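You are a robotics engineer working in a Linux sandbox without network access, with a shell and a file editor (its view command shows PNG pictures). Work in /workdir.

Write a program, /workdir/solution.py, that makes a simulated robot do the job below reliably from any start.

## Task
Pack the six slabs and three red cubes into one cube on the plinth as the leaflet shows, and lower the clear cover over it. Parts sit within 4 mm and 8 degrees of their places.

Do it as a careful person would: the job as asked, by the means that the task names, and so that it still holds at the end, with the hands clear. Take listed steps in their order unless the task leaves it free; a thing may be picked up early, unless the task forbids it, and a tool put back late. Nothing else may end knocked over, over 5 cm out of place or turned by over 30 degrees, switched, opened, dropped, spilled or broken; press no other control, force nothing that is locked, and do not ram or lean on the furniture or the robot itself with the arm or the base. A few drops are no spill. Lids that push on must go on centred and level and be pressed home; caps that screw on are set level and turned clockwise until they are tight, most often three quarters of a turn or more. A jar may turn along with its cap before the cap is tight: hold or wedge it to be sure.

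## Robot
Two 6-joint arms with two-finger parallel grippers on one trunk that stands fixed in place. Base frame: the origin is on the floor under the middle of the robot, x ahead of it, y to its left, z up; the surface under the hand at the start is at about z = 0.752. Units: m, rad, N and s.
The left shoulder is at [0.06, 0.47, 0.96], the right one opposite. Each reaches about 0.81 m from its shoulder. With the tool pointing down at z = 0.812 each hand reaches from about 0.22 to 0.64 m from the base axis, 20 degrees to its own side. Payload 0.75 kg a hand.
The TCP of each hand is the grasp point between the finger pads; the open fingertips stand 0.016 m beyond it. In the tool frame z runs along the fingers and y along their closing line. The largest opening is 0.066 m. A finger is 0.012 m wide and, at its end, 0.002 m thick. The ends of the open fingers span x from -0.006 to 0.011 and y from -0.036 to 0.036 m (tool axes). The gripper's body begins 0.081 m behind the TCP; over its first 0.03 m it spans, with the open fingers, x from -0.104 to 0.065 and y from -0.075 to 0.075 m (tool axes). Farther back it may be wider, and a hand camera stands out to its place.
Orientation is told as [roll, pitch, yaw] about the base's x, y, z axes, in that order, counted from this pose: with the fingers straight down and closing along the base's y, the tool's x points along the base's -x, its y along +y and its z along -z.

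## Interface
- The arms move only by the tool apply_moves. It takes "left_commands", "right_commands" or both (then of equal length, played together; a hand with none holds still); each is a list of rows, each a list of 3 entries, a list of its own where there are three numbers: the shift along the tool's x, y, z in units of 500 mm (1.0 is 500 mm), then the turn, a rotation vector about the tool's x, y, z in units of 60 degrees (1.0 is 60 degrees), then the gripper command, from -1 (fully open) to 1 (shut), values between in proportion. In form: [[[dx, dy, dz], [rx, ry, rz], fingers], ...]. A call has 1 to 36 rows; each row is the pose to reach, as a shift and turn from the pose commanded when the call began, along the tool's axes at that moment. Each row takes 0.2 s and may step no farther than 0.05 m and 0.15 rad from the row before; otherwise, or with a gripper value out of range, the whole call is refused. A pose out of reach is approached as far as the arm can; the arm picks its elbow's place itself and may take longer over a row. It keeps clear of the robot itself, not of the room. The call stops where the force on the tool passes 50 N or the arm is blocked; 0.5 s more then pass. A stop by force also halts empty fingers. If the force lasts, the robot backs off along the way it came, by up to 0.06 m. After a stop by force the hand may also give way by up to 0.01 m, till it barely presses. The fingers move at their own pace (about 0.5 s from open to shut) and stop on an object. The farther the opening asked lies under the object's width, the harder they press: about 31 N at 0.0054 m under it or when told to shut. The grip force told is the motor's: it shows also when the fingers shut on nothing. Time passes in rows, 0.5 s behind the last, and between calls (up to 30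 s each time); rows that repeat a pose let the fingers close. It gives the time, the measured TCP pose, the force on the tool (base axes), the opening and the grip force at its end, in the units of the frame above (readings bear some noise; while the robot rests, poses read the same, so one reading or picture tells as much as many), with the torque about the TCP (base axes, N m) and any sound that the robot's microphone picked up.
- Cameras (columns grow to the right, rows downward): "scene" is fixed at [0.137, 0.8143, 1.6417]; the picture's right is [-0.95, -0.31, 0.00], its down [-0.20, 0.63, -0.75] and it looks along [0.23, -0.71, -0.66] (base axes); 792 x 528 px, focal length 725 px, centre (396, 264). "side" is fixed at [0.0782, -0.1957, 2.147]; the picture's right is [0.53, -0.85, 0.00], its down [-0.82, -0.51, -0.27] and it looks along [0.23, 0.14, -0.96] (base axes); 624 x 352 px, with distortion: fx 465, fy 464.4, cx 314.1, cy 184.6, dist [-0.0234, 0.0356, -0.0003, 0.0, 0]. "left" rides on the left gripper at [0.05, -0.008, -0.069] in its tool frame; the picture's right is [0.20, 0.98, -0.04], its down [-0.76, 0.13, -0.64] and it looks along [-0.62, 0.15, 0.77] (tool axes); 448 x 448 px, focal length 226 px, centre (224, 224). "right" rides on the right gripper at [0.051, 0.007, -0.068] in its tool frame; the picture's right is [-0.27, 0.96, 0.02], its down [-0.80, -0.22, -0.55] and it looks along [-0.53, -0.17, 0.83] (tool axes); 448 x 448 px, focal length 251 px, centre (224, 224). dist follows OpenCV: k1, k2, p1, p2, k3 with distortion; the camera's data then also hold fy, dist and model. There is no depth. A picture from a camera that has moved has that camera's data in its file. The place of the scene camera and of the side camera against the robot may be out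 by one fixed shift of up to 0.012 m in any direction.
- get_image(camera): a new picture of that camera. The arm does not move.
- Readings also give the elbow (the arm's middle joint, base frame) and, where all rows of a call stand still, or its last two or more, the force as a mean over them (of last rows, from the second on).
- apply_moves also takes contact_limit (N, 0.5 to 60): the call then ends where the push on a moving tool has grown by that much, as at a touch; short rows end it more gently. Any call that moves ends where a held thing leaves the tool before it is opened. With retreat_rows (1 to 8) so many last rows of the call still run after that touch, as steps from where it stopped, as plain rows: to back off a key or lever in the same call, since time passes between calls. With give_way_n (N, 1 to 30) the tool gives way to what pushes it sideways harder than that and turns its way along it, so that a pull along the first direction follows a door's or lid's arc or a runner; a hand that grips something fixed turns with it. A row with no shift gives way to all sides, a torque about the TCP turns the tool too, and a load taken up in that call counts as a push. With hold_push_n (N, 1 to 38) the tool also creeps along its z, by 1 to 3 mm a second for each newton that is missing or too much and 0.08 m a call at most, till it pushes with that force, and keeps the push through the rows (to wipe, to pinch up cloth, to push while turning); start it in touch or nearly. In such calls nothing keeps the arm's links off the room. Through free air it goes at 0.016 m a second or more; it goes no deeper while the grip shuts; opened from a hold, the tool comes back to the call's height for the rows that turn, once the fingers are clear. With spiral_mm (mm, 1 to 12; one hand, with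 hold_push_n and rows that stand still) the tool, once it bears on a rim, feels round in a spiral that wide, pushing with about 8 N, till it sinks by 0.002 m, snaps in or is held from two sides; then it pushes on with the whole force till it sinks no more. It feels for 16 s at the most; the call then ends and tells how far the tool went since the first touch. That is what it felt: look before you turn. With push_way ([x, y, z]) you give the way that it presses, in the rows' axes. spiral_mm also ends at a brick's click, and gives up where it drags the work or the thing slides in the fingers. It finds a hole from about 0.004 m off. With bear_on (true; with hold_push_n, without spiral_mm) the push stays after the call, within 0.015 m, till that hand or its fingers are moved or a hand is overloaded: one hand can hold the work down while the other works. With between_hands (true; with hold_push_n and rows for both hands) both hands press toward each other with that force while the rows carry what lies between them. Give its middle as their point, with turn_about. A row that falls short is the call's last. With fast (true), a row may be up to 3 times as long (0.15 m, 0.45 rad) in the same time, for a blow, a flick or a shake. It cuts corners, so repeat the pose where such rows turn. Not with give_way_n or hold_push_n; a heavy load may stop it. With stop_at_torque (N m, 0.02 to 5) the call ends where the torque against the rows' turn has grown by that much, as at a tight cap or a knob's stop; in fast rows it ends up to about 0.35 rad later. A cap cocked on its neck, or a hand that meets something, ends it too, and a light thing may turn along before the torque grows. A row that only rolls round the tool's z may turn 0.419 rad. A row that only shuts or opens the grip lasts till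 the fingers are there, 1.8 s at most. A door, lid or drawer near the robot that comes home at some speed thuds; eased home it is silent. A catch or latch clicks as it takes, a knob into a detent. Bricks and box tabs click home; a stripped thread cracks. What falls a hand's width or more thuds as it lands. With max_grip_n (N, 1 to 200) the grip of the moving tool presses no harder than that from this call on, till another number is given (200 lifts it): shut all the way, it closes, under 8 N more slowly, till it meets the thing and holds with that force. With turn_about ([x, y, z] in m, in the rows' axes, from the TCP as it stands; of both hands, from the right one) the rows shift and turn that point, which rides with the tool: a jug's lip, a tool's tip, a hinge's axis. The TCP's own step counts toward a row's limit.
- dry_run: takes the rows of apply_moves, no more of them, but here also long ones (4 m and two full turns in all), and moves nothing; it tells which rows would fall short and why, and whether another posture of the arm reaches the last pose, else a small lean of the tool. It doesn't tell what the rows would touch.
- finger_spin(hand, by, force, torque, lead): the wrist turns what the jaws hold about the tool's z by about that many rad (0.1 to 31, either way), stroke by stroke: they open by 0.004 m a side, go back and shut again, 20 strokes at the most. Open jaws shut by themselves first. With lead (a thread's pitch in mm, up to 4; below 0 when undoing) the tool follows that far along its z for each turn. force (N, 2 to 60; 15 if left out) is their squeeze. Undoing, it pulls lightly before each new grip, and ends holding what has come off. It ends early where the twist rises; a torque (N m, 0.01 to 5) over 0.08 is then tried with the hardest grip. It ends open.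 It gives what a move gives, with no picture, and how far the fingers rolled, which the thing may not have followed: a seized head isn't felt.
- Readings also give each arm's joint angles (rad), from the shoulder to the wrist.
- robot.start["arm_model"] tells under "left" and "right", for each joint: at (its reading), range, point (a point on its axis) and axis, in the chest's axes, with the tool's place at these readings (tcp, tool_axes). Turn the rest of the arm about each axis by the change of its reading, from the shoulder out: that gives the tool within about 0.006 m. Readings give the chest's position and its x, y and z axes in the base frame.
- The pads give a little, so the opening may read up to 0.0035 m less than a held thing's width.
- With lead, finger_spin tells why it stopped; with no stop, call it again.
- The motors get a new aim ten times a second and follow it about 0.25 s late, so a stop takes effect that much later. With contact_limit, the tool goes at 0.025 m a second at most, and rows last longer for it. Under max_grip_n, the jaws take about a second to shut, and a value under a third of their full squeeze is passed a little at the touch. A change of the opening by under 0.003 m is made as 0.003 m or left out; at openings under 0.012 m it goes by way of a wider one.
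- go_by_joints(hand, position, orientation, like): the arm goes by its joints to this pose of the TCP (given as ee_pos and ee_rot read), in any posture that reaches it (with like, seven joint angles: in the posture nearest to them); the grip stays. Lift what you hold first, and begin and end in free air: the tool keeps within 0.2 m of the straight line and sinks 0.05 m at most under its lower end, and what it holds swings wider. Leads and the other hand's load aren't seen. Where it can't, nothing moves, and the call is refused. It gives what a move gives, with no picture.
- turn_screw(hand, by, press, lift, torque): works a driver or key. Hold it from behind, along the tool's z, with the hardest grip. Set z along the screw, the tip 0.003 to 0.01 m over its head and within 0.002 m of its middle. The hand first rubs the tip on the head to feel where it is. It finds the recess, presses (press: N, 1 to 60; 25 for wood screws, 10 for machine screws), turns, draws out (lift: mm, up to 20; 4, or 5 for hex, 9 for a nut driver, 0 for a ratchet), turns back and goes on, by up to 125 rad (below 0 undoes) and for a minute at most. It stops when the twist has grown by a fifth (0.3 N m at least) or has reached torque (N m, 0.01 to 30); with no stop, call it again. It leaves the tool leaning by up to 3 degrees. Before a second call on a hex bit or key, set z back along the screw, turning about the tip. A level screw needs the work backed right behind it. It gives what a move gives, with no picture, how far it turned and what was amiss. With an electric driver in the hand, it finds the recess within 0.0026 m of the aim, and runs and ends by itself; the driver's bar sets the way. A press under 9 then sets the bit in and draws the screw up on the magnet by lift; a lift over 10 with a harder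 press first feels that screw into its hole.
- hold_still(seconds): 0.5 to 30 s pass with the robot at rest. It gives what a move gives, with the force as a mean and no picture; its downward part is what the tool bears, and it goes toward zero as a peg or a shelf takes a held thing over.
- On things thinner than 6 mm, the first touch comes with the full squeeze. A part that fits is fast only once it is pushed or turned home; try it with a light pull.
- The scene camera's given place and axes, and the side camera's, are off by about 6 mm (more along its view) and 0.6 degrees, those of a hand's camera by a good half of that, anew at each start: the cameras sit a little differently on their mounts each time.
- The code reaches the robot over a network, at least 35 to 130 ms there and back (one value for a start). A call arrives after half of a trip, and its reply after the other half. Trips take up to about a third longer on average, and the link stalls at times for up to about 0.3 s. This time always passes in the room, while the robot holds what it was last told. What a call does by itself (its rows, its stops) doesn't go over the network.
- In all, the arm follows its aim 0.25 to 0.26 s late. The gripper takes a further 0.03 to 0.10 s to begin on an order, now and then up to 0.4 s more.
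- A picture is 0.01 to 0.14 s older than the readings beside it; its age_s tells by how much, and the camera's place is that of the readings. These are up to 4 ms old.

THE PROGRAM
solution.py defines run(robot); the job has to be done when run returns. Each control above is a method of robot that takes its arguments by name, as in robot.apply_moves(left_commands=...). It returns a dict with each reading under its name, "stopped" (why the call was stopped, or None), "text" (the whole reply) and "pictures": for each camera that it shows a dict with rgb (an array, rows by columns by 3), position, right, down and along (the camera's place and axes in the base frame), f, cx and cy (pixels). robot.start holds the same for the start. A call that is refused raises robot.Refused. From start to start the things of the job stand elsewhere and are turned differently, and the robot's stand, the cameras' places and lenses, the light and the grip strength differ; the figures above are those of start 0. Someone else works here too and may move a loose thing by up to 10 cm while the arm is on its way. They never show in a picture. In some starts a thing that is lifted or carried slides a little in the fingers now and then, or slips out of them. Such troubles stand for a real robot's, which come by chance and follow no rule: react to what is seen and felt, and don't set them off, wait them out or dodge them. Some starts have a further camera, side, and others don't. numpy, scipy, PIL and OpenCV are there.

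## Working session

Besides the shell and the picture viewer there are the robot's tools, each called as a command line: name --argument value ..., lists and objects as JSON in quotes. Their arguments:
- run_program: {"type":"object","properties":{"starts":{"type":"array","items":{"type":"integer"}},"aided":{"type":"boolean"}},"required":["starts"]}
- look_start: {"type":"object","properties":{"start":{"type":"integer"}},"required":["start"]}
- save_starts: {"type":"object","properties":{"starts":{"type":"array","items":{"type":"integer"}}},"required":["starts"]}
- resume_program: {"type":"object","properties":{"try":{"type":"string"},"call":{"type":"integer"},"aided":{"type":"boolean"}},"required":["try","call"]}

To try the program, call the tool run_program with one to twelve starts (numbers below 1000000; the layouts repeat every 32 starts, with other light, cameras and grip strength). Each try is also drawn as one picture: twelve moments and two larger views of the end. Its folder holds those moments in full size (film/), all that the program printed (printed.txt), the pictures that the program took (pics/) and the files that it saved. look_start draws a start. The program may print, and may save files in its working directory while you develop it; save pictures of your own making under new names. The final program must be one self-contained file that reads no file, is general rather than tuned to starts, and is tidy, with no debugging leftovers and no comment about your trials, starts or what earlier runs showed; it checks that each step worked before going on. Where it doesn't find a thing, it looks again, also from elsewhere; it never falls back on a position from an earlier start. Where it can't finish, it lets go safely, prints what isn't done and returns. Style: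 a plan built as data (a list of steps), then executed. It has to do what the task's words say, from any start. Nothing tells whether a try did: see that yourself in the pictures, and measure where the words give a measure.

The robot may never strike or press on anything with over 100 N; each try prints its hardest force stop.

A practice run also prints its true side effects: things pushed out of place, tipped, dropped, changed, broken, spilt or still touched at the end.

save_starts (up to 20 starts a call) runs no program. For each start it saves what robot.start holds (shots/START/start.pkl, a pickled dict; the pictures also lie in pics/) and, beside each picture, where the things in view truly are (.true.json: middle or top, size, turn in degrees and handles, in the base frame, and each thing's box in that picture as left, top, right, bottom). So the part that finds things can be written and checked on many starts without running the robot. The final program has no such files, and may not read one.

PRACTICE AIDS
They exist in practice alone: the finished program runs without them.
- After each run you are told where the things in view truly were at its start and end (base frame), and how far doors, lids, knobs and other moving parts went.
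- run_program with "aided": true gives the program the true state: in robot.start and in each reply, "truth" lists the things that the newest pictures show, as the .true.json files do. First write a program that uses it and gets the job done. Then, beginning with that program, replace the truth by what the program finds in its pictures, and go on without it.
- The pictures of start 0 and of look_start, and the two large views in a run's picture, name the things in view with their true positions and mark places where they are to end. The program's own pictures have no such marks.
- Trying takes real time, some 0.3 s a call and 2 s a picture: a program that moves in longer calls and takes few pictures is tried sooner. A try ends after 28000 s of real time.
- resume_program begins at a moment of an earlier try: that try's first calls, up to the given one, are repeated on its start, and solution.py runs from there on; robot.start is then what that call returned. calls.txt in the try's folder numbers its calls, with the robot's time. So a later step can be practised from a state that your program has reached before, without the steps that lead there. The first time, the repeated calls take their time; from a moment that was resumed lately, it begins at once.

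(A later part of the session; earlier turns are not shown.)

```bash
cd /workdir && cat src/e_worker.py
```

```text
# ---------------------------------------------------------------------------------- handling

# "hold" is the tool's pose in the body's frame, "seat" the body's pose where it is to go.
Grip = namedtuple("Grip", "arm body hold width opening seat")
CUBE_TURNS = Rotation.create_group("O").as_matrix().round()
LEANS = np.array([0, 10, -10, 18, -18, 25, -25, 32, -32, 38, -38, 45, -45]) * DEG


def resting(body):
    """A body's pose, set level if it nearly is."""
    place = body.place()
    tilt = np.cross(place[:3, 2], Z)
    return moved(place, turn=tilt) if norm(tilt) < 5 * DEG else place


def holds(body, depth):
    """Ways to take a body from above: the tool's pose in its frame, the width taken, a price."""
    half, scale = body.half(), body.size.value[0]
    for yaw in np.arange(0, 360, 15 if body.kind == "cover" else 90) * DEG:
        across = rotation(yaw * Z)[:, 1]
        if body.kind == "cover":
            spots, width = [body.shape.solids[0].sum(0) * Z * scale], 2 * KNOB_RADIUS * scale
        elif body.kind == "plinth":
            width = (PLINTH_HALF - RECESS_HALF) * scale
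            spots = [half * Z + sign * across * (half[0] - width / 2) for sign in (-1, 1)]
        else:
            spots, width = [half * Z + np.cross(across, Z) * off * MM for off in (0, -4, 4)], 2 * abs(across) @ half
        for spot, lean in itertools.product(spots, LEANS):
            axes = rotation(yaw * Z) @ rotation(lean * Y) @ FINGERS_DOWN
            rise = PAD_HALF * (np.cos(lean) + abs(np.sin(lean))) - depth
            yield pose(spot + rise * Z - axes @ (PAD_MIDDLE, 0, FINGERTIP - PAD_HALF), axes), width, 0.15 * any(spot[:2])


def pushes(body):
    """Ways to push a body low down, on a side or astride a corner: tool pose, direction, opening."""
    half, large = body.half(), body.kind == "plinth"
    for yaw, lean in itertools.product(range(0, 360, 45 if large else 90), range(10 if large else 25, 45, 5)):
        ahead, across, _ = rotation(yaw * DEG * Z).T
        opening = min(2 * abs(across) @ half - 14 * MM, WIDEST - 2 * MM)
        spot = (15 * MM - half[2]) * Z - ahead * (abs(ahead) @ half - opening / 2 * (yaw % 90 > 0))
        axes = rotation(yaw * DEG * Z) @ rotation(-lean * DEG * Y) @ FINGERS_DOWN
        yield pose(spot - axes @ (PAD_MIDDLE - PAD_HALF, 0, FINGERTIP), axes), ahead, opening


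class Worker:
    """Looks at things, takes them and sets them down."""

    def __init__(self, robot):
        self.robot, self.belief = robot, Belief()
        self.arms = [Arm(robot, self.belief, side) for side in ("left", "right")]
        self.scene = Scene(self.belief)
        self.table = self.scene.table
        self.arm = self.held = self.view = None
        self.failed = []

    def floor(self):
        return self.table.place()[2, 3]

    def look(self, sought=None):
        """Takes a picture with the working hand and returns the bodies seen in it."""
        self.scene.sought = sought
        picture = self.robot.get_image(camera=self.arm.side)["pictures"][self.arm.side]
        self.arm.follow(camera_pose(picture) @ inverse(self.arm.bracket))
        trace("picture", self, picture)
        self.view = View(picture, self.arm)
        seen = self.scene.track(self.view)
        trace("looked", self, seen)
        return seen

    def use(self, arm):
        """Changes the working hand; the other one waits at its side."""
        if self.arm not in (None, arm):
            self.travel(self.arm.rest)
        self.arm = arm

    def travel(self, goal):
        """Goes up, across at a height that clears everything, and down to a pose."""
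        arm, start = self.arm, self.arm.tool.place()
        hull = arm.hull(arm.opening)
        if self.held:
            hull = np.vstack([hull, carry(self.held.value, grid(*[np.linspace(-1, 1, 5)] * 3) * self.held.half())])
        bottoms = [carry(end, hull)[:, 2].min() for end in (start, goal)]
        for height in self.floor() + np.arange(65, 200, 10) * MM:
            up, over = (arm.drawn_in(moved(end, max(0, height - bottom) * Z)) for end, bottom in zip((start, goal), bottoms))
            way = [arm.linkage.forward(angles + arm.linkage.value)[0] for angles in arm.line(over, arm.solve(up), 15 * MM)]
            if self.scene.clearance(np.vstack([carry(tool, hull) for tool in way]), [self.held]) > 14 * MM:
                break
        arm.move(up, over, goal)

    def look_at(self, point, distance, heading, sought=None):
        """Looks at a point from above, over the fingers. "heading" counts from the arm's own direction."""
        arm = self.arm
        outward = unit((point - arm.shoulder) * (X + Y))
        for farther, lean in itertools.product((0, 0.03, 0.07), np.arange(0, 55, 6) * DEG):
            sight = carry(arm.bracket, unit(np.array([0, -0.5, 1])) * (distance + farther))
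            axes = (rotation(np.cross(outward, Z) * lean)
                    @ rotation((np.arctan2(outward[1], outward[0]) + heading * arm.sign) * Z) @ FINGERS_DOWN)
            goal = pose(point - axes @ sight, axes)
            if arm.reaches(goal) and self.scene.clearance(carry(goal, arm.hull(WIDEST))) > 12 * MM:
                self.travel(goal)
                if arm.grip > -1:
                    arm.set_opening(WIDEST)
                return self.look(sought)
        return []

    def nearer_arm(self, point):
        return min(self.arms, key=lambda arm: norm(point - arm.shoulder) - 0.12 * (arm is self.arm))

    def inspect(self, body, times=2, middle=None):
        """Looks at a body, or at a point near it, from several sides; tells if it was seen so often."""
        distance = 0.145 + norm(body.half()) if middle is None else 0.19
        middle = body.place()[:3, 3] if middle is None else middle
        self.use(self.nearer_arm(middle))
        turned = heading_of(-self.arm.tool.place()[:3, 0]) - heading_of(middle - self.arm.shoulder)
        heading = np.clip((turned * self.arm.sign + np.pi) % (2 * np.pi) - np.pi, -2.4, 2.4)
        for turn in np.array([0, 70, 140, 210]) * DEG:
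            times -= body in self.look_at(middle, distance, heading - np.copysign(turn, heading))
            if not times or body.missed > 2:
                break
        return not times

    def search(self, kind):
        """Looks round till all things of a kind were seen from several sides; tells if they were."""
        bodies = [body for body in self.scene.bodies if body.kind == kind]
        outlooks = [(spot, heading) for heading in (40, -50, 120)
                    for spot in grid((0.3, 0.43, 0.55), np.linspace(-0.34, 0.34, 5), (self.floor(),))]
        for count in range(60):
            for body in bodies:
                if body.known and (body.missed or len(body.seen_from) < 3):
                    self.inspect(body)
                    body.known, body.missed = body.missed < 2 and len(body.seen_from) >= 2, 0
            lost = [body.place()[:3, 3] for body in bodies if not body.known]
            if not lost:
                return True
            last = np.r_[np.clip(lost[0][:2], (0.27, -0.4), (0.58, 0.4)), self.floor()]
            outlooks.sort(key=lambda outlook: norm(outlook[0] - last) + 0.2 * (outlook[1] == 120))
            spot, heading = outlooks.pop(0) if count % 4 > 1 else (last, (20 + 70 * count + 130) % 260 - 130)
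            self.use(self.nearer_arm(spot))
            self.look_at(spot, 0.26, heading * DEG, kind)
        return False

    def find_all(self):
        for kind in KIT:
            if kind != "board" and not self.search(kind):
                raise Setback(f"a {kind} thing is not to be found")

    def choose(self, bodies, seats, parent, depth, drop=0):
        """The best grip that takes one of the bodies to one of its seats in a parent frame, or None."""
        options, floor = [], self.floor()
        for arm, body in itertools.product(self.arms, bodies):
            start, ends = resting(body), [(seat, price, parent.place() @ moved(seat, drop * Z)) for seat, price in seats(body)]
            for hold, width, cost in holds(body, depth):
                tool = start @ hold
                if arm.stretch(tool) < 0.98:
                    cost += (15 * max(0, arm.stretch(tool) - 0.94) + 3 * (1 + tool[2, 2]) + 0.3 * (arm is not self.arm)
                             + 2 * sum(norm(twist(tool, other) * (60, 60, 60, 3, 3, 3)) < 1 for other in self.failed))
                    for seat, price, place in ends:
                        end = place @ hold
                        if end[2, 2] < -0.6 and arm.stretch(end) < 0.96:
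                            price += cost + 6 * (1 + end[2, 2]) + 25 * max(0, arm.stretch(end) - 0.92)
                            options.append((price, Grip(arm, body, hold, width, None, seat), tool, end))
        least, best = np.inf, None
        for cost, grip, tool, end in sorted(options, key=lambda option: option[0]):
            if cost > least:
                break
            last_room = self.room(grip.arm, end, grip.width + 6 * MM, [grip.body])
            for gap, price in ((7 * MM, 0), (4.5 * MM, 1)) if last_room > 0.5 * MM else ():
                room = self.room(grip.arm, tool, grip.width + 2 * gap, [grip.body], (0, 0.015, 0.03, 0.06))
                price += cost + 4 * MM / np.clip(room, 1e-6, 6 * MM) - 4 / 6 + 3 * MM / min(last_room, 4 * MM) - 3 / 4
                if room > 0.8 * MM and price < least and grip.arm.reaches(tool) and grip.arm.reaches(end):
                    least, best = price, grip._replace(opening=grip.width + 2 * gap)
                    trace("best", self, best, tool, end, price)
        trace("grip", best)
        return best

    def room(self, arm, tool, opening, ignored, backs=(0,)):
        """How far a hand at a pose, or drawn back from it, stays from the table and from other bodies."""
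        hull = np.vstack([carry(tool, arm.hull(opening)) - back * tool[:3, 2] for back in backs])
        return min(self.scene.clearance(hull, ignored), hull[:, 2].min() - self.floor() - 2 * MM)

    def steer(self, goal, point, tolerance, *groups):
        """Looks and trims till a point of the tool is at its place; returns what is left to go.

        Of each group of bodies, one at least has to be seen meanwhile.
        """
        for tries_left in range(5, -1, -1):
            if not any(all(seen.keys() & group for group in groups) for seen in (self.look() for _ in range(3))):
                raise Setback("the work is not where it was")
            here = carry(self.arm.tool.place(), point)
            miss = carry(goal(), point) - here
            trace("steer", miss, twist(self.arm.tool.place(), goal())[3:])
            if norm(miss[:2]) > 15 * MM:
                raise Setback("the work has moved")
            if norm(np.r_[miss[:2], 0.6 * min(miss[2], 0)]) < tolerance or miss[2] < -6 * MM or not tries_left:
                return miss
            if norm(miss[:2]) > 8.5 * MM:
                self.arm.move(goal(), step=6 * MM)
            else:
                self.arm.trim(here, miss)

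    def take(self, grip):
        """Comes down on a body, watching it, and shuts the fingers on it."""
        arm, body, tip = grip.arm, grip.body, FINGERTIP * Z
        planned = resting(body) @ grip.hold

        def goal(back):
            tool = resting(body) @ grip.hold
            if body.missed or norm(twist(planned, tool) * (1, 1, 1, 0.05, 0.05, 0.05)) > 15 * MM:
                raise Setback(f"the {body.kind} thing is no longer where it was")
            return tool @ pose(-back * Z)

        self.use(arm)
        self.failed.append(planned)
        self.travel(goal(60 * MM))
        self.look()
        arm.set_opening(grip.opening)
        arm.move(goal(24 * MM), step=12 * MM)
        self.steer(lambda: goal(24 * MM), tip, 2 * MM, [body])
        arm.move(goal(0), step=8 * MM)
        miss = self.steer(lambda: goal(0), tip, 2 * MM)
        if miss[2] < -5 * MM:
            raise Setback("the fingers landed on something")
        body.freedom = body.full_freedom
        if miss[2] < -1 * MM or body.kind in FLAT:
            arm.sink(-miss[2] + 3 * MM * (body.kind in FLAT))
        arm.set_opening(0)
        trace("gripped", grip, arm.opening)
        if not -6 * MM < arm.opening - grip.width < 3 * MM:
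            arm.set_opening(grip.opening)
            raise Setback("the fingers did not get it square")
        self.held, self.width, self.failed = body, arm.opening, []
        body.attach(arm.tool)
        body.loosen(spread(1, 0.7, 2, 2))

    def let_go(self, parent, gap=4 * MM):
        """Opens the fingers a little and draws them out."""
        arm, body = self.arm, self.held
        body.attach(parent)
        self.held = None
        arm.set_opening(arm.opening + 3.5 * MM)
        arm.set_opening(self.width + 2 * gap + 2 * MM)
        body.loosen(body.wander(1))
        arm.move(moved(arm.tool.place(), 30 * MM * Z), step=8 * MM)

    def place(self, seat, parent, way):
        """Leads the held body to a seat by offsets from it, each with a tolerance (mm).

        Fine stretches are made by trimming alone. Tells if it got there without catching on anything.
        """
        arm, body = self.arm, self.held
        riders = [other for other in self.scene.known() if parent in (other, other.parent)]
        groups = () if parent is self.table else ([body], riders)

        def goal(offset):
            return parent.place() @ moved(seat, np.array(offset) * MM) @ inverse(body.value)

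        self.travel(goal(way[0][:3] + 12 * Z))
        self.look()
        for *offset, tolerance in way:
            foot = carry(body.value, -(abs(seat[2, :3]) @ body.half()) * seat[2, :3])
            if tolerance >= 1:
                arm.move(goal(offset), step=7 * MM)
            for other in riders if groups else ():
                other.loosen(other.wander(1 if other is parent else 0.3))
            if self.steer(lambda: goal(offset), foot, tolerance * MM, *groups)[2] < -3.5 * MM:
                return False
        return True

    def free_seats(self, body, form):
        """Poses on free spots of the table in which a body stands as this shape does, with prices."""
        spots = grid((0.25, 0.28, 0.31, 0.34), np.r_[-0.3:-0.11:0.03, 0.12:0.31:0.03], (form.half[2] * body.size.value[2],))
        rooms = self.scene.clearance(carry(self.table.place(), spots * (X + Y))[:, None] + np.outer((0.005, 0.04), Z), [body])
        prices = (0.08 / np.clip(rooms - norm(form.half[:2]), 1e-3, 0.08)) ** 2 + abs(spots[:, 1]) - 3 * spots[:, 0]
        best = [np.where(spots[:, 1] * sign > 0, prices, np.inf).argmin() for sign in (-1, 1)]
        return [(pose(spots[index], rotation(yaw * Z) @ turn), prices[index])
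                for index in best for yaw in np.array([0, 45, 90, 135]) * DEG for turn in fitting_turns(body, form)]

    def set_down(self, seat):
        self.place(seat, self.table, [(0, 0, 14, 5), (0, 0, 0, 5)])
        self.arm.sink(3 * MM)
        self.let_go(self.table)

    def set_aside(self, body):
        """Puts a body, the usual way up, on a free spot of the table; tells if there was a way to."""
        form = FORMS[body.kind][0]
        seats = self.free_seats(body, form)
        grip = self.choose([body], lambda _: seats, self.table, 13 * MM)
        if grip:
            self.take(grip)
            self.set_down(grip.seat)
            body.upright(form)
            self.inspect(body)
        return bool(grip)

    def free_hand(self):
        """After a setback: sets down what the hand still holds, or notes that it has lost it."""
        arm, body = self.arm, self.held
        if not body:
            return
        arm.set_opening(0)
        body.seen_from = []
        if arm.opening < self.width - 4 * MM:
            body.attach(self.table)
            self.held = None
        elif carry(body.place(), body.corners())[:, 2].min() < self.floor() + 8 * MM:
            self.let_go(self.table)
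        else:
            ends = [(seat, price, self.table.place() @ seat @ inverse(body.value)) for seat, price in self.free_seats(body, body.shape)]
            self.set_down(min(ends, key=lambda end: end[1] + 100 * (not arm.reaches(end[2]) or self.room(arm, end[2], self.width, [body]) < 0))[0])

    def shove(self, body, goal):
        """Pushes a body toward a pose with both fingertips; tells if there was a way to."""
        start = pose(body.place()[:3, 3], goal[:3, :3])
        shift, options = (goal - start)[:3, 3] * (X + Y), []
        riders = [body] + [other for other in self.scene.bodies if other.parent is body]
        for arm, (hold, ahead, opening) in itertools.product(self.arms, pushes(body)):
            aim = unit(shift) @ goal[:3, :3] @ ahead
            ready, touch, end, back = (place @ moved(hold, -gap * MM * ahead) for place, gap in ((start, 10), (start, 0), (goal, 0), (goal, 10)))
            if aim > 0.7 and arm.reaches(ready) and arm.reaches(end):
                room = min(self.room(arm, tool, opening, ignored) for tool, ignored in ((ready, []), (touch, [body]), (end, riders)))
                if room > 2.5 * MM:
                    cost = 0.01 / min(room, 0.01) + end[2, 2] - 20 * aim - 3 * abs(ahead).sum() + 0.3 * (arm is not self.arm)
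                    options.append((cost, arm, opening, ready, end, back))
        if options:
            _, arm, opening, ready, end, back = min(options, key=lambda option: option[0])
            trace("shove", arm.side, body.kind, shift * 1e3, ready[:3, 2] * 100, _)
            self.use(arm)
            self.travel(moved(ready, 60 * MM * Z))
            arm.set_opening(opening)
            arm.move(ready, step=10 * MM)
            self.steer(lambda: ready, FINGERTIP * Z, 2 * MM)
            arm.move(end, step=5 * MM)
            body.correct(np.r_[shift @ body.ground()[:3, :3], 0, 0, 0])
            body.loosen(body.wander(1 + norm(shift) / 0.02))
            arm.move(back, moved(back, 30 * MM * Z), step=8 * MM)
        return bool(options)


def fitting_turns(body, form):
    """The quarter turns after which a body fills the same box as an upright one of this shape."""
    turns = [turn for turn in CUBE_TURNS if np.allclose(abs(turn) @ body.shape.half, form.half, atol=MM)]
    return [turn for turn in turns if turn[2, 2] == 1] or turns
```

```bash
cd /workdir && cat src/f_job.py; cat dev/tail.py; cat dev/build.sh
```

```text
# --------------------------------------------------------------------------------------- job

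# A part's place is given by its lowest cell and its cells along x, y and z. It goes there by a
# "way" of offsets from that place, each with a tolerance (mm): down beside its neighbours, then
# over to them. The fingers reach "depth" down its sides.
Part = namedtuple("Part", "colour corner cells depth way")

LEAFLET = [
    Part("cream", (1, 0, 0), (2, 2, 1), 14, ((-3, 3, 8, 1.5), (-3, 3, 0, 3), (1, -1, 0, 3))),
    Part("red", (0, 0, 0), (1, 1, 1), 13, ((-4, 3, 9, 2), (1.5, 3, 7, 1.2), (1.5, 3, 0, 3), (0.5, -1, 0, 3))),
    Part("red", (1, 1, 1), (1, 1, 1), 14, ((-0.7, 0.7, 3, 3), (-0.7, 0.7, 1, 0.9))),
    Part("green", (1, 2, 0), (2, 1, 2), 16, ((-3, 5, 9, 2), (-3, -1.5, 7, 1.2), (-3, -1.5, 0, 3), (1, -0.5, 0, 3))),
    Part("blue", (0, 1, 0), (1, 2, 2), 16, ((-5, 4, 9, 2), (1.5, -1.5, 7, 1.4), (1.5, -1.5, 0, 3))),
    Part("cream", (0, 1, 2), (2, 2, 1), 14, ((0.5, -0.5, 3, 3), (0.5, -0.5, 1, 0.9))),
    Part("green", (0, 0, 1), (2, 1, 2), 16, ((0.5, -5, 18, 2), (0.5, -4, 3, 3), (0.5, -0.3, 1, 0.9))),
    Part("blue", (2, 0, 1), (1, 2, 2), 16, ((5, -4, 18, 2), (4, -3, 3, 3), (0.4, -0.4, 1, 0.9))),
    Part("red", (2, 2, 2), (1, 1, 1), 7, ((4.5, 4.5, 11, 3), (0.5, 0.5, 8.5, 0.9))),
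]


class Job(Worker):
    def __init__(self, robot):
        super().__init__(robot)
        self.plinth, self.cover = self.scene.plinth, self.scene.cover
        self.origin, self.nudged = None, []
        self.calibrated = self.drawn = self.closed = False

    def survey(self):
        if not self.calibrated:
            for arm in self.arms:
                arm.go_by_joints(arm.rest)
            for arm in self.arms:
                self.use(arm)
                self.calibrate()
                for x, y, distance, heading in ((0.46, 0.2, 0.34, 30), (0.54, 0.14, 0.27, -40), (0.53, 0.27, 0.27, 100),
                                                (0.38, 0.27, 0.28, 20), (0.39, 0.12, 0.28, 10), (0.42, 0.01, 0.28, 40)):
                    self.look_at(np.array([x, y * arm.sign, self.floor()]), distance, heading * DEG)
            self.calibrated = True
        self.find_all()
        self.search("board")
        self.origin = self.plinth.place()[:3, 3]

    def surveyed(self):
        return self.origin is not None

    def calibrate(self):
        """Finds how the hand's camera sits from where it sees the fingers, against the leaflet."""
        arm = self.arm
        ahead = rotation(-25 * DEG * arm.sign * Z) @ rotation(-35 * DEG * Y) @ FINGERS_DOWN
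        arm.move(pose((0.5, 0.11 * arm.sign - 0.04, self.floor() + 0.22), ahead))
        for opening in (0.6 * WIDEST, WIDEST):
            arm.set_opening(opening)
            arm.fingers.shape = finger_shape(arm.opening)
            picture = self.robot.get_image(camera=arm.side)["pictures"][arm.side]
            before = self.belief.state()
            match, = self.scene.match(View(picture, arm), [arm.fingers])
            trace("calibrate", arm, match)
            if match.found < 0.75:
                self.belief.restore(before)

    def slide_route(self, prices):
        """The plinth's best way, by two straight legs, to a place; "prices" rates the places."""
        place, step = self.plinth.place(), 6 * MM
        rim = np.vstack([np.linspace(a, b, 12) for _, a, b in sides(self.plinth.half())]) - 6 * MM * Z
        shifts = grid(np.arange(-45, 46), np.arange(-25, 26), (0,)) * step
        rooms = self.scene.clearance(carry(place, rim) + shifts[:, None], [self.plinth] + self.on_plinth())
        tolls = (np.maximum(10 * MM - rooms, 0) / (5 * MM)).reshape(91, 51) ** 2
        ends = prices(place[:3, 3] + shifts) + (np.maximum(0.02 - rooms, 0) / 0.01) ** 2
        routes = []
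        for index in np.argsort(ends + 5 * norm(shifts, axis=1))[:40]:
            bends = np.vstack([shifts[index], shifts[::3]])
            ways = np.concatenate([np.linspace(0 * bends, bends, 15), np.linspace(bends, shifts[index], 15)])
            cells = np.int32(np.round(ways / step))
            legs = np.repeat([norm(bends, axis=1), norm(bends - shifts[index], axis=1)], 15, 0) / 15
            costs = (legs * (5 + 30 * tolls[cells[..., 0] + 45, cells[..., 1] + 25])).sum(0) + ends[index]
            costs[0] -= 0.05
            routes.append((costs.min(), [bends[costs.argmin()], shifts[index]]))
        return [moved(place, shift) for shift in min(routes, key=lambda route: route[0])[1]]

    def on_plinth(self):
        inward = inverse(self.plinth.place())
        return [body for body in self.scene.known() if body.kind not in FLAT and body is not self.held
                and (abs(inward @ body.place())[:2, 3] < self.plinth.half()[:2] + 8 * MM).all()]

    def draw_plinth(self):
        """Slides the plinth, held by its rim, to where both hands can work on it upright."""
        def prices(spots):
            reach = np.max([norm((spots - arm.shoulder)[:, :2], axis=1) + 0.015 * arm.sign for arm in self.arms], 0)
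            return (np.maximum(reach - 0.535, 0) / 0.015) ** 2 + (np.maximum(0.325 - spots[:, 0], 0) / 0.015) ** 2

        self.inspect(self.plinth)
        self.find_all()
        for body in self.on_plinth():
            self.set_aside(body)
        route = self.slide_route(prices)
        trace("route", route)
        seat = inverse(self.table.place()) @ route[-1]
        grip = self.choose([self.plinth], lambda _: [(seat, 0)], self.table, RIM_HEIGHT)
        if not grip:
            return self.make_room([self.plinth])
        self.take(grip)
        self.look()
        self.arm.move(*(place @ inverse(self.plinth.value) for place in route), step=8 * MM)
        self.look()
        self.let_go(self.table)
        self.plinth.pin([2, 3, 4], twist(self.plinth.value, seat)[2:5], [0.3 * MM, 0.1 * DEG, 0.1 * DEG])
        self.drawn = self.inspect(self.plinth) and norm(twist(self.plinth.place(), route[-1])[:2]) < 15 * MM

    def plinth_drawn(self):
        return self.drawn

    def make_room(self, bodies):
        """Sets aside the loose thing that is nearest to one of these bodies."""
        def distance(other):
            return min(norm((other.place() - body.place())[:2, 3]) - body.half()[0] for body in bodies) - other.half()[0]

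        loose = [body for body in self.scene.known() if body.kind not in FLAT and body not in bodies + self.on_plinth()]
        if not any(self.set_aside(body) for body in sorted(loose, key=distance) if distance(body) < 0.05):
            raise Setback(f"there is no way to take the {bodies[0].kind} thing")

    def seat(self, part):
        """The pose of a part's place, in the plinth's frame."""
        middle = (np.array(part.corner) + np.array(part.cells) / 2 - (1.5, 1.5, 0)) * CELL
        middle[2] += PLINTH_HEIGHT / 2 - RIM_HEIGHT
        return pose(middle * self.scene.size.value, rotation(90 * DEG * Z * (part.cells[0] < part.cells[1])))

    def misfit(self, body, seat):
        """The shift and turn from a seat on the plinth to a body, in the plinth's axes."""
        place, form = inverse(self.plinth.place()) @ body.place(), FORMS[body.kind][0]
        return min((twist(seat @ pose(axes=turn), place) for turn in fitting_turns(body, form)), key=norm)

    def occupant(self, part, shift=3.5 * MM, turn=6.5 * DEG):
        """The body that is in a part's place, within these limits, or None."""
        for body in self.on_plinth():
            if body.kind == part.colour and body.missed < 2:
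                miss = self.misfit(body, self.seat(part))
                if norm(miss[:3]) < shift and norm(miss[3:]) < turn:
                    return body
        return None

    def packed(self, part):
        return self.closed or bool(self.occupant(part))

    def audit(self, body):
        """Looks anew at all that is on the plinth, and notes which parts lie flat or are wedged."""
        for other in self.on_plinth():
            other.attach(self.plinth)
            other.loosen(other.wander(0.7))
        self.plinth.loosen(self.plinth.wander(1))
        self.inspect(body, 3, carry(self.plinth.place(), (0.02 + 0.004 * len(self.on_plinth())) * Z))
        occupants = {part: self.occupant(part, 8 * MM, 15 * DEG) for part in LEAFLET}
        for part, other in occupants.items():
            if other and other.freedom is LOOSE:
                miss = self.misfit(other, self.seat(part))
                if abs(miss[2]) < 1.8 * MM and norm(miss[3:5]) * other.half()[0] < 1.2 * MM:
                    other.pin([2, 3, 4], -miss[2:5], [0.4 * MM, 0.3 * DEG, 0.3 * DEG])
                    other.freedom = LEVEL
        lowest = {part: other for part, other in occupants.items() if other and other.freedom is not LOOSE and part.corner[2] == 0}
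        full = sum(part.cells[0] * part.cells[1] for part in lowest if self.packed(part)) == 9
        for part, other in lowest.items():
            if full and other.freedom is LEVEL:
                other.loosen(other.wander(0.5))
                other.pin([0, 1, 5], -self.misfit(other, self.seat(part))[[0, 1, 5]], [0.5 * MM, 0.5 * MM, 0.5 * DEG])
            other.freedom = WEDGED if full else LEVEL
        trace("audit", self)

    def nudge(self, part, axis):
        """Pushes a part along one of the plinth's axes into its place; tells if there was a way to."""
        body = self.occupant(part, 8 * MM, 15 * DEG)
        miss = self.misfit(body, self.seat(part))
        self.nudged.append((part, axis))
        shift = np.eye(3)[axis] * (np.copysign(0.2 * MM, miss[axis]) - miss[axis])
        if not self.shove(body, self.plinth.place() @ moved(body.value, shift, -miss[3:])):
            return False
        self.audit(body)
        return True

    def pack(self, part):
        """Puts a part in its place, or does the next thing that this needs."""
        def seats(body):
            return [(self.seat(part) @ pose(axes=turn), 0) for turn in fitting_turns(body, FORMS[part.colour][0]) if turn[2, 2] == 1]

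        self.find_all()
        earlier = [self.occupant(other) for other in LEAFLET[:LEAFLET.index(part)]]
        if not all(earlier) or self.packed(part):
            return
        near = self.occupant(part, 8 * MM, 15 * DEG)
        if near and near.freedom is LEVEL and self.nudge(part, abs(self.misfit(near, self.seat(part))[:2]).argmax()):
            return
        strays = sorted(set(self.on_plinth()) - set(earlier), key=lambda body: -body.place()[2, 3])
        spare = strays or [body for body in self.scene.known(part.colour) if body not in earlier]
        grip = None
        if len(strays) < 2 and spare[0].kind == part.colour:
            grip = self.choose(spare, seats, self.plinth, part.depth * MM, (part.way[-1][2] + 2) * MM)
        if not grip:
            return any(self.set_aside(body) for body in spare) or self.make_room(spare)
        self.take(grip)
        tops = [(inverse(self.plinth.place()) @ body.place())[2, 3] + body.half()[2] for body in earlier]
        foot = self.seat(part)[2, 3] - grip.body.half()[2]
        clear = max(max(tops + [0]) - foot, 8 * MM) / MM + 7
        if not self.place(grip.seat, self.plinth, [(*part.way[0][:2], clear, 1.5), *part.way]):
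            raise Setback("the part caught on something")
        if part.corner[2] == 0:
            self.arm.sink(2.5 * MM)
        self.let_go(self.plinth)
        grip.body.correct(np.r_[-part.way[-1][2] * MM * Z, 0, 0, 0])
        self.audit(grip.body)

    def bulges(self):
        """The upper parts that stand out of the cube and were not yet pushed in twice, with the axis."""
        found = []
        for part, axis in itertools.product(LEAFLET, (0, 1)):
            body = self.occupant(part)
            if body and part.corner[2] + part.cells[2] == 3 and self.nudged.count((part, axis)) < 2:
                corners = carry(inverse(self.plinth.place()) @ body.place(), body.corners())
                if abs(corners[:, axis]).max() > 1.5 * CELL * self.scene.size.value[0] + 1.7 * MM:
                    found.append((part, axis))
        return found

    def square_up(self):
        self.nudge(*self.bulges()[0])

    def squared(self):
        return self.closed or not self.bulges()

    def return_plinth(self):
        """Pushes the plinth one stretch of the way to where it stood."""
        self.find_all()
        route = self.slide_route(lambda spots: (norm((spots - self.origin)[:, :2], axis=1) / 0.03) ** 8)
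        trace("route", route)
        place = self.plinth.place()
        shift = next((goal - place)[:3, 3] for goal in route if goal is route[-1] or norm((goal - place)[:3, 3]) > 0.02)
        if not any(self.shove(self.plinth, moved(place, shift * min(1, most / norm(shift)))) for most in (0.08, 0.03)):
            raise Setback("there is no room to push the plinth")
        self.audit(self.plinth)

    def plinth_returned(self):
        return self.closed or self.surveyed() and norm((self.plinth.place()[:3, 3] - self.origin)[:2]) < 0.038

    def cover_seat(self):
        return pose((PLINTH_HEIGHT + COVER_HEIGHT) / 2 * Z * self.scene.size.value)

    def lower_cover(self):
        self.find_all()
        if not all(map(self.packed, LEAFLET)):
            return
        corners = np.vstack([carry(body.value, body.corners()) for body in map(self.occupant, LEAFLET)])
        middle = (corners.min(0) + corners.max(0)) / 2
        seats = [(self.cover_seat() @ pose(axes=turn), 0) for turn in fitting_turns(self.cover, self.cover.shape)]
        grip = self.choose([self.cover], lambda _: seats, self.plinth, 14 * MM)
        if not grip:
            return self.set_aside(self.cover) or self.make_room([self.cover])
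        self.take(grip)
        top = (3 * CELL - RIM_HEIGHT) * self.scene.size.value[2] / MM
        stages = ((top + 18, 1.5), (top + 5, 3), (top + 2, 0.7), (top - 2, 0.9), (top - 14, 1.3), (top - 34, 1.3), (12, 1.3), (0, 2))
        if not self.place(grip.seat, self.plinth, [(*middle[:2] / MM, *stage) for stage in stages]):
            raise Setback("the cover caught on something")
        self.arm.sink(2.5 * MM)
        self.let_go(self.plinth)
        seen = self.inspect(self.cover)
        miss = self.misfit(self.cover, self.cover_seat())
        self.closed = seen and norm(miss[:3]) < 4 * MM and norm(miss[3:]) < 5 * DEG
        trace("audit", self)

    def covered(self):
        return self.closed

    def withdraw(self):
        self.use(None)

    def withdrawn(self):
        return self.arm is None


Step = namedtuple("Step", "name action done details", defaults=((),))

PLAN = [
    Step("find the things of the job", Job.survey, Job.surveyed),
    Step("draw the plinth into reach", Job.draw_plinth, Job.plinth_drawn),
    *(Step(f"pack the {part.colour} part at cell {part.corner}", Job.pack, Job.packed, (part,)) for part in LEAFLET),
    Step("square up the cube", Job.square_up, Job.squared),
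    Step("push the plinth back to where it stood", Job.return_plinth, Job.plinth_returned),
    Step("lower the cover over the cube", Job.lower_cover, Job.covered),
    Step("take the hands clear", Job.withdraw, Job.withdrawn),
]
MOST_ATTEMPTS = 6


def run(robot):
    """Always works at the first step that is not done, so that what came undone is mended."""
    job, attempts = Job(robot), dict.fromkeys(PLAN, 0)
    while undone := [step for step in PLAN if not step.done(job, *step.details)]:
        step = undone[0]
        attempts[step] += 1
        trace("step", job, step)
        try:
            job.free_hand()
            if attempts[step] > MOST_ATTEMPTS:
                job.withdraw()
            else:
                step.action(job, *step.details)
        except (Setback, robot.Refused) as setback:
            print(f"Setback in '{step.name}': {setback}")
        if attempts[step] > MOST_ATTEMPTS:
            print("Not done:", "; ".join(step.name for step in undone if not step.done(job, *step.details)))
            return
    print("The cube is packed and covered.")


# ======================= development wrapper (not part of the final program)
import pickle, traceback
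np.set_printoptions(suppress=True, linewidth=200, precision=1)
DEV = dict(n=0, calls=0, snaps=[], truth={}, notes=[], job=None, moves=[])
def f1(a, k=1e3): return '[' + ' '.join('%.1f' % v for v in np.ravel(a) * k) + ']'
def snapshot(w):
    it = w.belief.items
    return dict(state=w.belief.state(), parents=[it.index(i.parent) if getattr(i, 'parent', None) else None for i in it], arm=w.arm.side,
                bodies=[(b.known, [f is b.shape for f in FORMS[b.kind]].index(True)) for b in w.scene.bodies], sought=w.scene.sought, free=[[b.freedom is f for f in (LOOSE, LEVEL, WEDGED)].index(True) for b in w.scene.bodies],
                arms=[(a.linkage.angles, a.opening) for a in w.arms], truth=DEV.get('last'), call=DEV['calls'])
def overlay(scene, view, text):
    im = np.uint8(255 * (view.colours[..., ::-1] / 255) ** .75).copy()
    if scene.known():
        S, _ = scene.sample(view, scene.known())
        if len(S.points):
            m, su, _ = view.measure(S, 2.5)
            for u, ok in zip(view.project(S.points), (su > .5) & (abs(m) < 1.5)):
                cv2.circle(im, tuple(np.int32(u.round()).tolist()), 1, (0, 255, 0) if ok else (255, 0, 255), -1)
    cv2.putText(im, text, (3, 16), 0, .55, (0, 255, 255), 1)
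    return im
def true_report(job):
    T = DEV.get('last')
    if not T: return
    pl = [t for t in T if 'plinth' in t['name']]
    if not pl: return
    pl = pl[0]; P = job.plinth.place(); yaw = np.degrees(np.arctan2(P[1, 0], P[0, 0])); yaw += (pl['yaw'] - yaw + 45) % 90 - 45
    k = job.scene.size.value[0]; out = []
    for t in T:
        kind = 'cover' if 'cover' in t['name'] else t['name'].split()[0]
        d = (np.array(t['centre']) - pl['centre']) @ rotation(yaw * DEG * Z)
        if norm(d[:2]) < .06 and kind in ('red', 'green', 'blue', 'cream', 'cover'):
            i, e = min([(i, d - job.seat(p)[:3, 3]) for i, p in enumerate(LEAFLET) if p.colour == kind] or [(9, d - .0626 * k * Z)], key=lambda q: norm(q[1]))
            out.append((i, '%s%s y%.0f t%d' % (kind[0:2], f1(e), (t['yaw'] - yaw + 45) % 90 - 45, (t['tilt'] + 45) % 90 - 45)))
    print('  TRUE', f1(pl['centre'][:2]), ' '.join(o for _, o in sorted(out)))
def trace(kind, *a):
    if kind == 'picture':
        if DEV['n'] > 290: raise RuntimeError('dev cut')
        DEV['n'] += 1; DEV['notes'] = []; DEV['snaps'].append(dict(snapshot(a[0]), n=DEV['n'], pic={k: v for k, v in a[1].items() if k != 'rgb'}, png=cv2.imencode('.png', a[1]['rgb'])[1]))
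    elif kind == 'track': DEV['notes'].append(' '.join('%s%d/%d' % (b.kind[:2], m.share * 10, m.found * 10) for b, m in zip(a[1], a[2]) if m.share))
    elif kind == 'again':
        if not a[3] or a[2].found > a[3] + .08: DEV['notes'].append('AGAIN %s %.2f/%.2f>%.2f/%d' % (a[1].kind, a[2].share, a[3], a[2].found, a[2].edges))
    elif kind == 'find':
        if a[2].found > .75 and a[2].share > .5: DEV['notes'].append('F:%s%d/%d/%d' % (a[1].kind[:3], a[2].share * 10, a[2].found * 100, a[2].edges))
    elif kind == 'plausible': DEV['notes'].append('P%.1f,%.2f,%.0f' % (a[1], a[2], a[3] * 1e3))
    elif kind == 'best': DEV['best'] = a
    elif kind == 'aim': DEV['moves'].append(dict(side=a[0].side, kind=a[1], aim=a[2], q0=a[0].linkage.angles, c0=a[0].command, fw=a[0].forward, n=DEV['n'], held=bool(DEV['job'].held)))
    elif kind == 'sent':
        if DEV['moves'] and DEV['moves'][-1]['n'] == DEV['n']: DEV['moves'][-1].update(q1=a[0].linkage.angles, c1=a[0].command, load=a[0].loads(a[0].command)[1])
    elif kind == 'looked':
        w = a[0]; print('   #%d c%d %s k%d' % (DEV['n'], DEV['calls'], w.arm.side[0], len(w.scene.known())), ' | '.join(dict.fromkeys(DEV['notes'])))
        DEV['snaps'][-1]['jpg'] = cv2.imencode('.jpg', overlay(w.scene, w.view, str(DEV['n'])), [1, 92])[1]
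    elif kind == 'steer':
        w = DEV['job']; print('      miss', f1(a[0]), f1(a[1], 1 / DEG), *(('held', f1(w.held.value[:3, 3]), f1(w.held.value[:2, 2], 1 / DEG)) if w.held else ()))
    elif kind == 'grip' and not a[0]: print('  no grip')
    elif kind == 'grip':
        a = DEV['best']; g = a[1]; print('  grip', g.arm.side, g.body.kind, f1(g.body.place()[:3, 3]), 'lean %.0f %.0f' % (np.degrees(np.arccos(min(1, -a[2][2, 2]))), np.degrees(np.arcsin(a[3][2, 0]))), 'w', f1([g.width, g.opening]), 'cost %.1f' % a[4])
    elif kind == 'gripped': print('  gripped', f1([a[0].width, a[1]]))
    elif kind == 'calibrate': print('  calibrate', a[0].side, '%.2f' % a[1].found, f1(twist(a[0].bracket, a[0].camera.value)))
    elif kind == 'route': print('  route', f1(DEV['job'].plinth.place()[:2, 3]), *[f1(p[:2, 3]) for p in a[0]])
    elif kind == 'audit':
        j = a[0]; ms = [(p.colour, j.misfit(j.occupant(p, .012, 9), j.seat(p))) for p in LEAFLET if j.occupant(p, .012, 9)] + [('co', j.misfit(j.cover, j.cover_seat()))] * (j.cover in j.on_plinth())
        print('  SEEN', f1(j.plinth.place()[:2, 3]), ' '.join('%s%s y%.0f t%.0f' % (c[:2], f1(m[:3]), m[5] / DEG, norm(m[3:5]) / DEG) for c, m in ms)); true_report(j)
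    elif kind == 'step':
        DEV['job'] = a[0]; print('STEP', a[1].name, 'call', DEV['calls'], 'k %.3f' % a[0].scene.size.value[0])
    else: print('  ', kind, *a)
class Spy:
    def __init__(self, robot): self.robot = robot
    def __getattr__(self, name):
        f = getattr(self.robot, name)
        if name in ('start', 'Refused'): return f
        def call(**kw):
            DEV['calls'] += 1; r = f(**kw)
            if r.get('truth') and name == 'get_image': DEV['last'] = r['truth']
            return r
        return call
real_run = run
def run(robot):
    try: real_run(Spy(robot))
    except Exception: print(traceback.format_exc())
    finally:
        st = {k: v for k, v in robot.start.items() if k != 'pictures'}; st['pictures'] = {c: {k: v for k, v in p.items() if k != 'rgb'} for c, p in robot.start['pictures'].items()}
        pickle.dump(dict(start=st, snaps=DEV['snaps'], moves=DEV['moves']), open('log.pkl', 'wb'))
        LOGF.close(); builtins.print('done', DEV['n'], LAST[-1][:150])
import builtins
LOGF = open('trace.txt', 'w'); LAST = ['']
def print(*a):
    builtins.print(*a, file=LOGF); LAST.append(' '.join(map(str, a)).strip().split('\n')[-1])
cd /workdir; cat src/*.py dev/tail.py > solution.py; python3 -m py_compile solution.py && wc -l src/*.py | tail -1
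```

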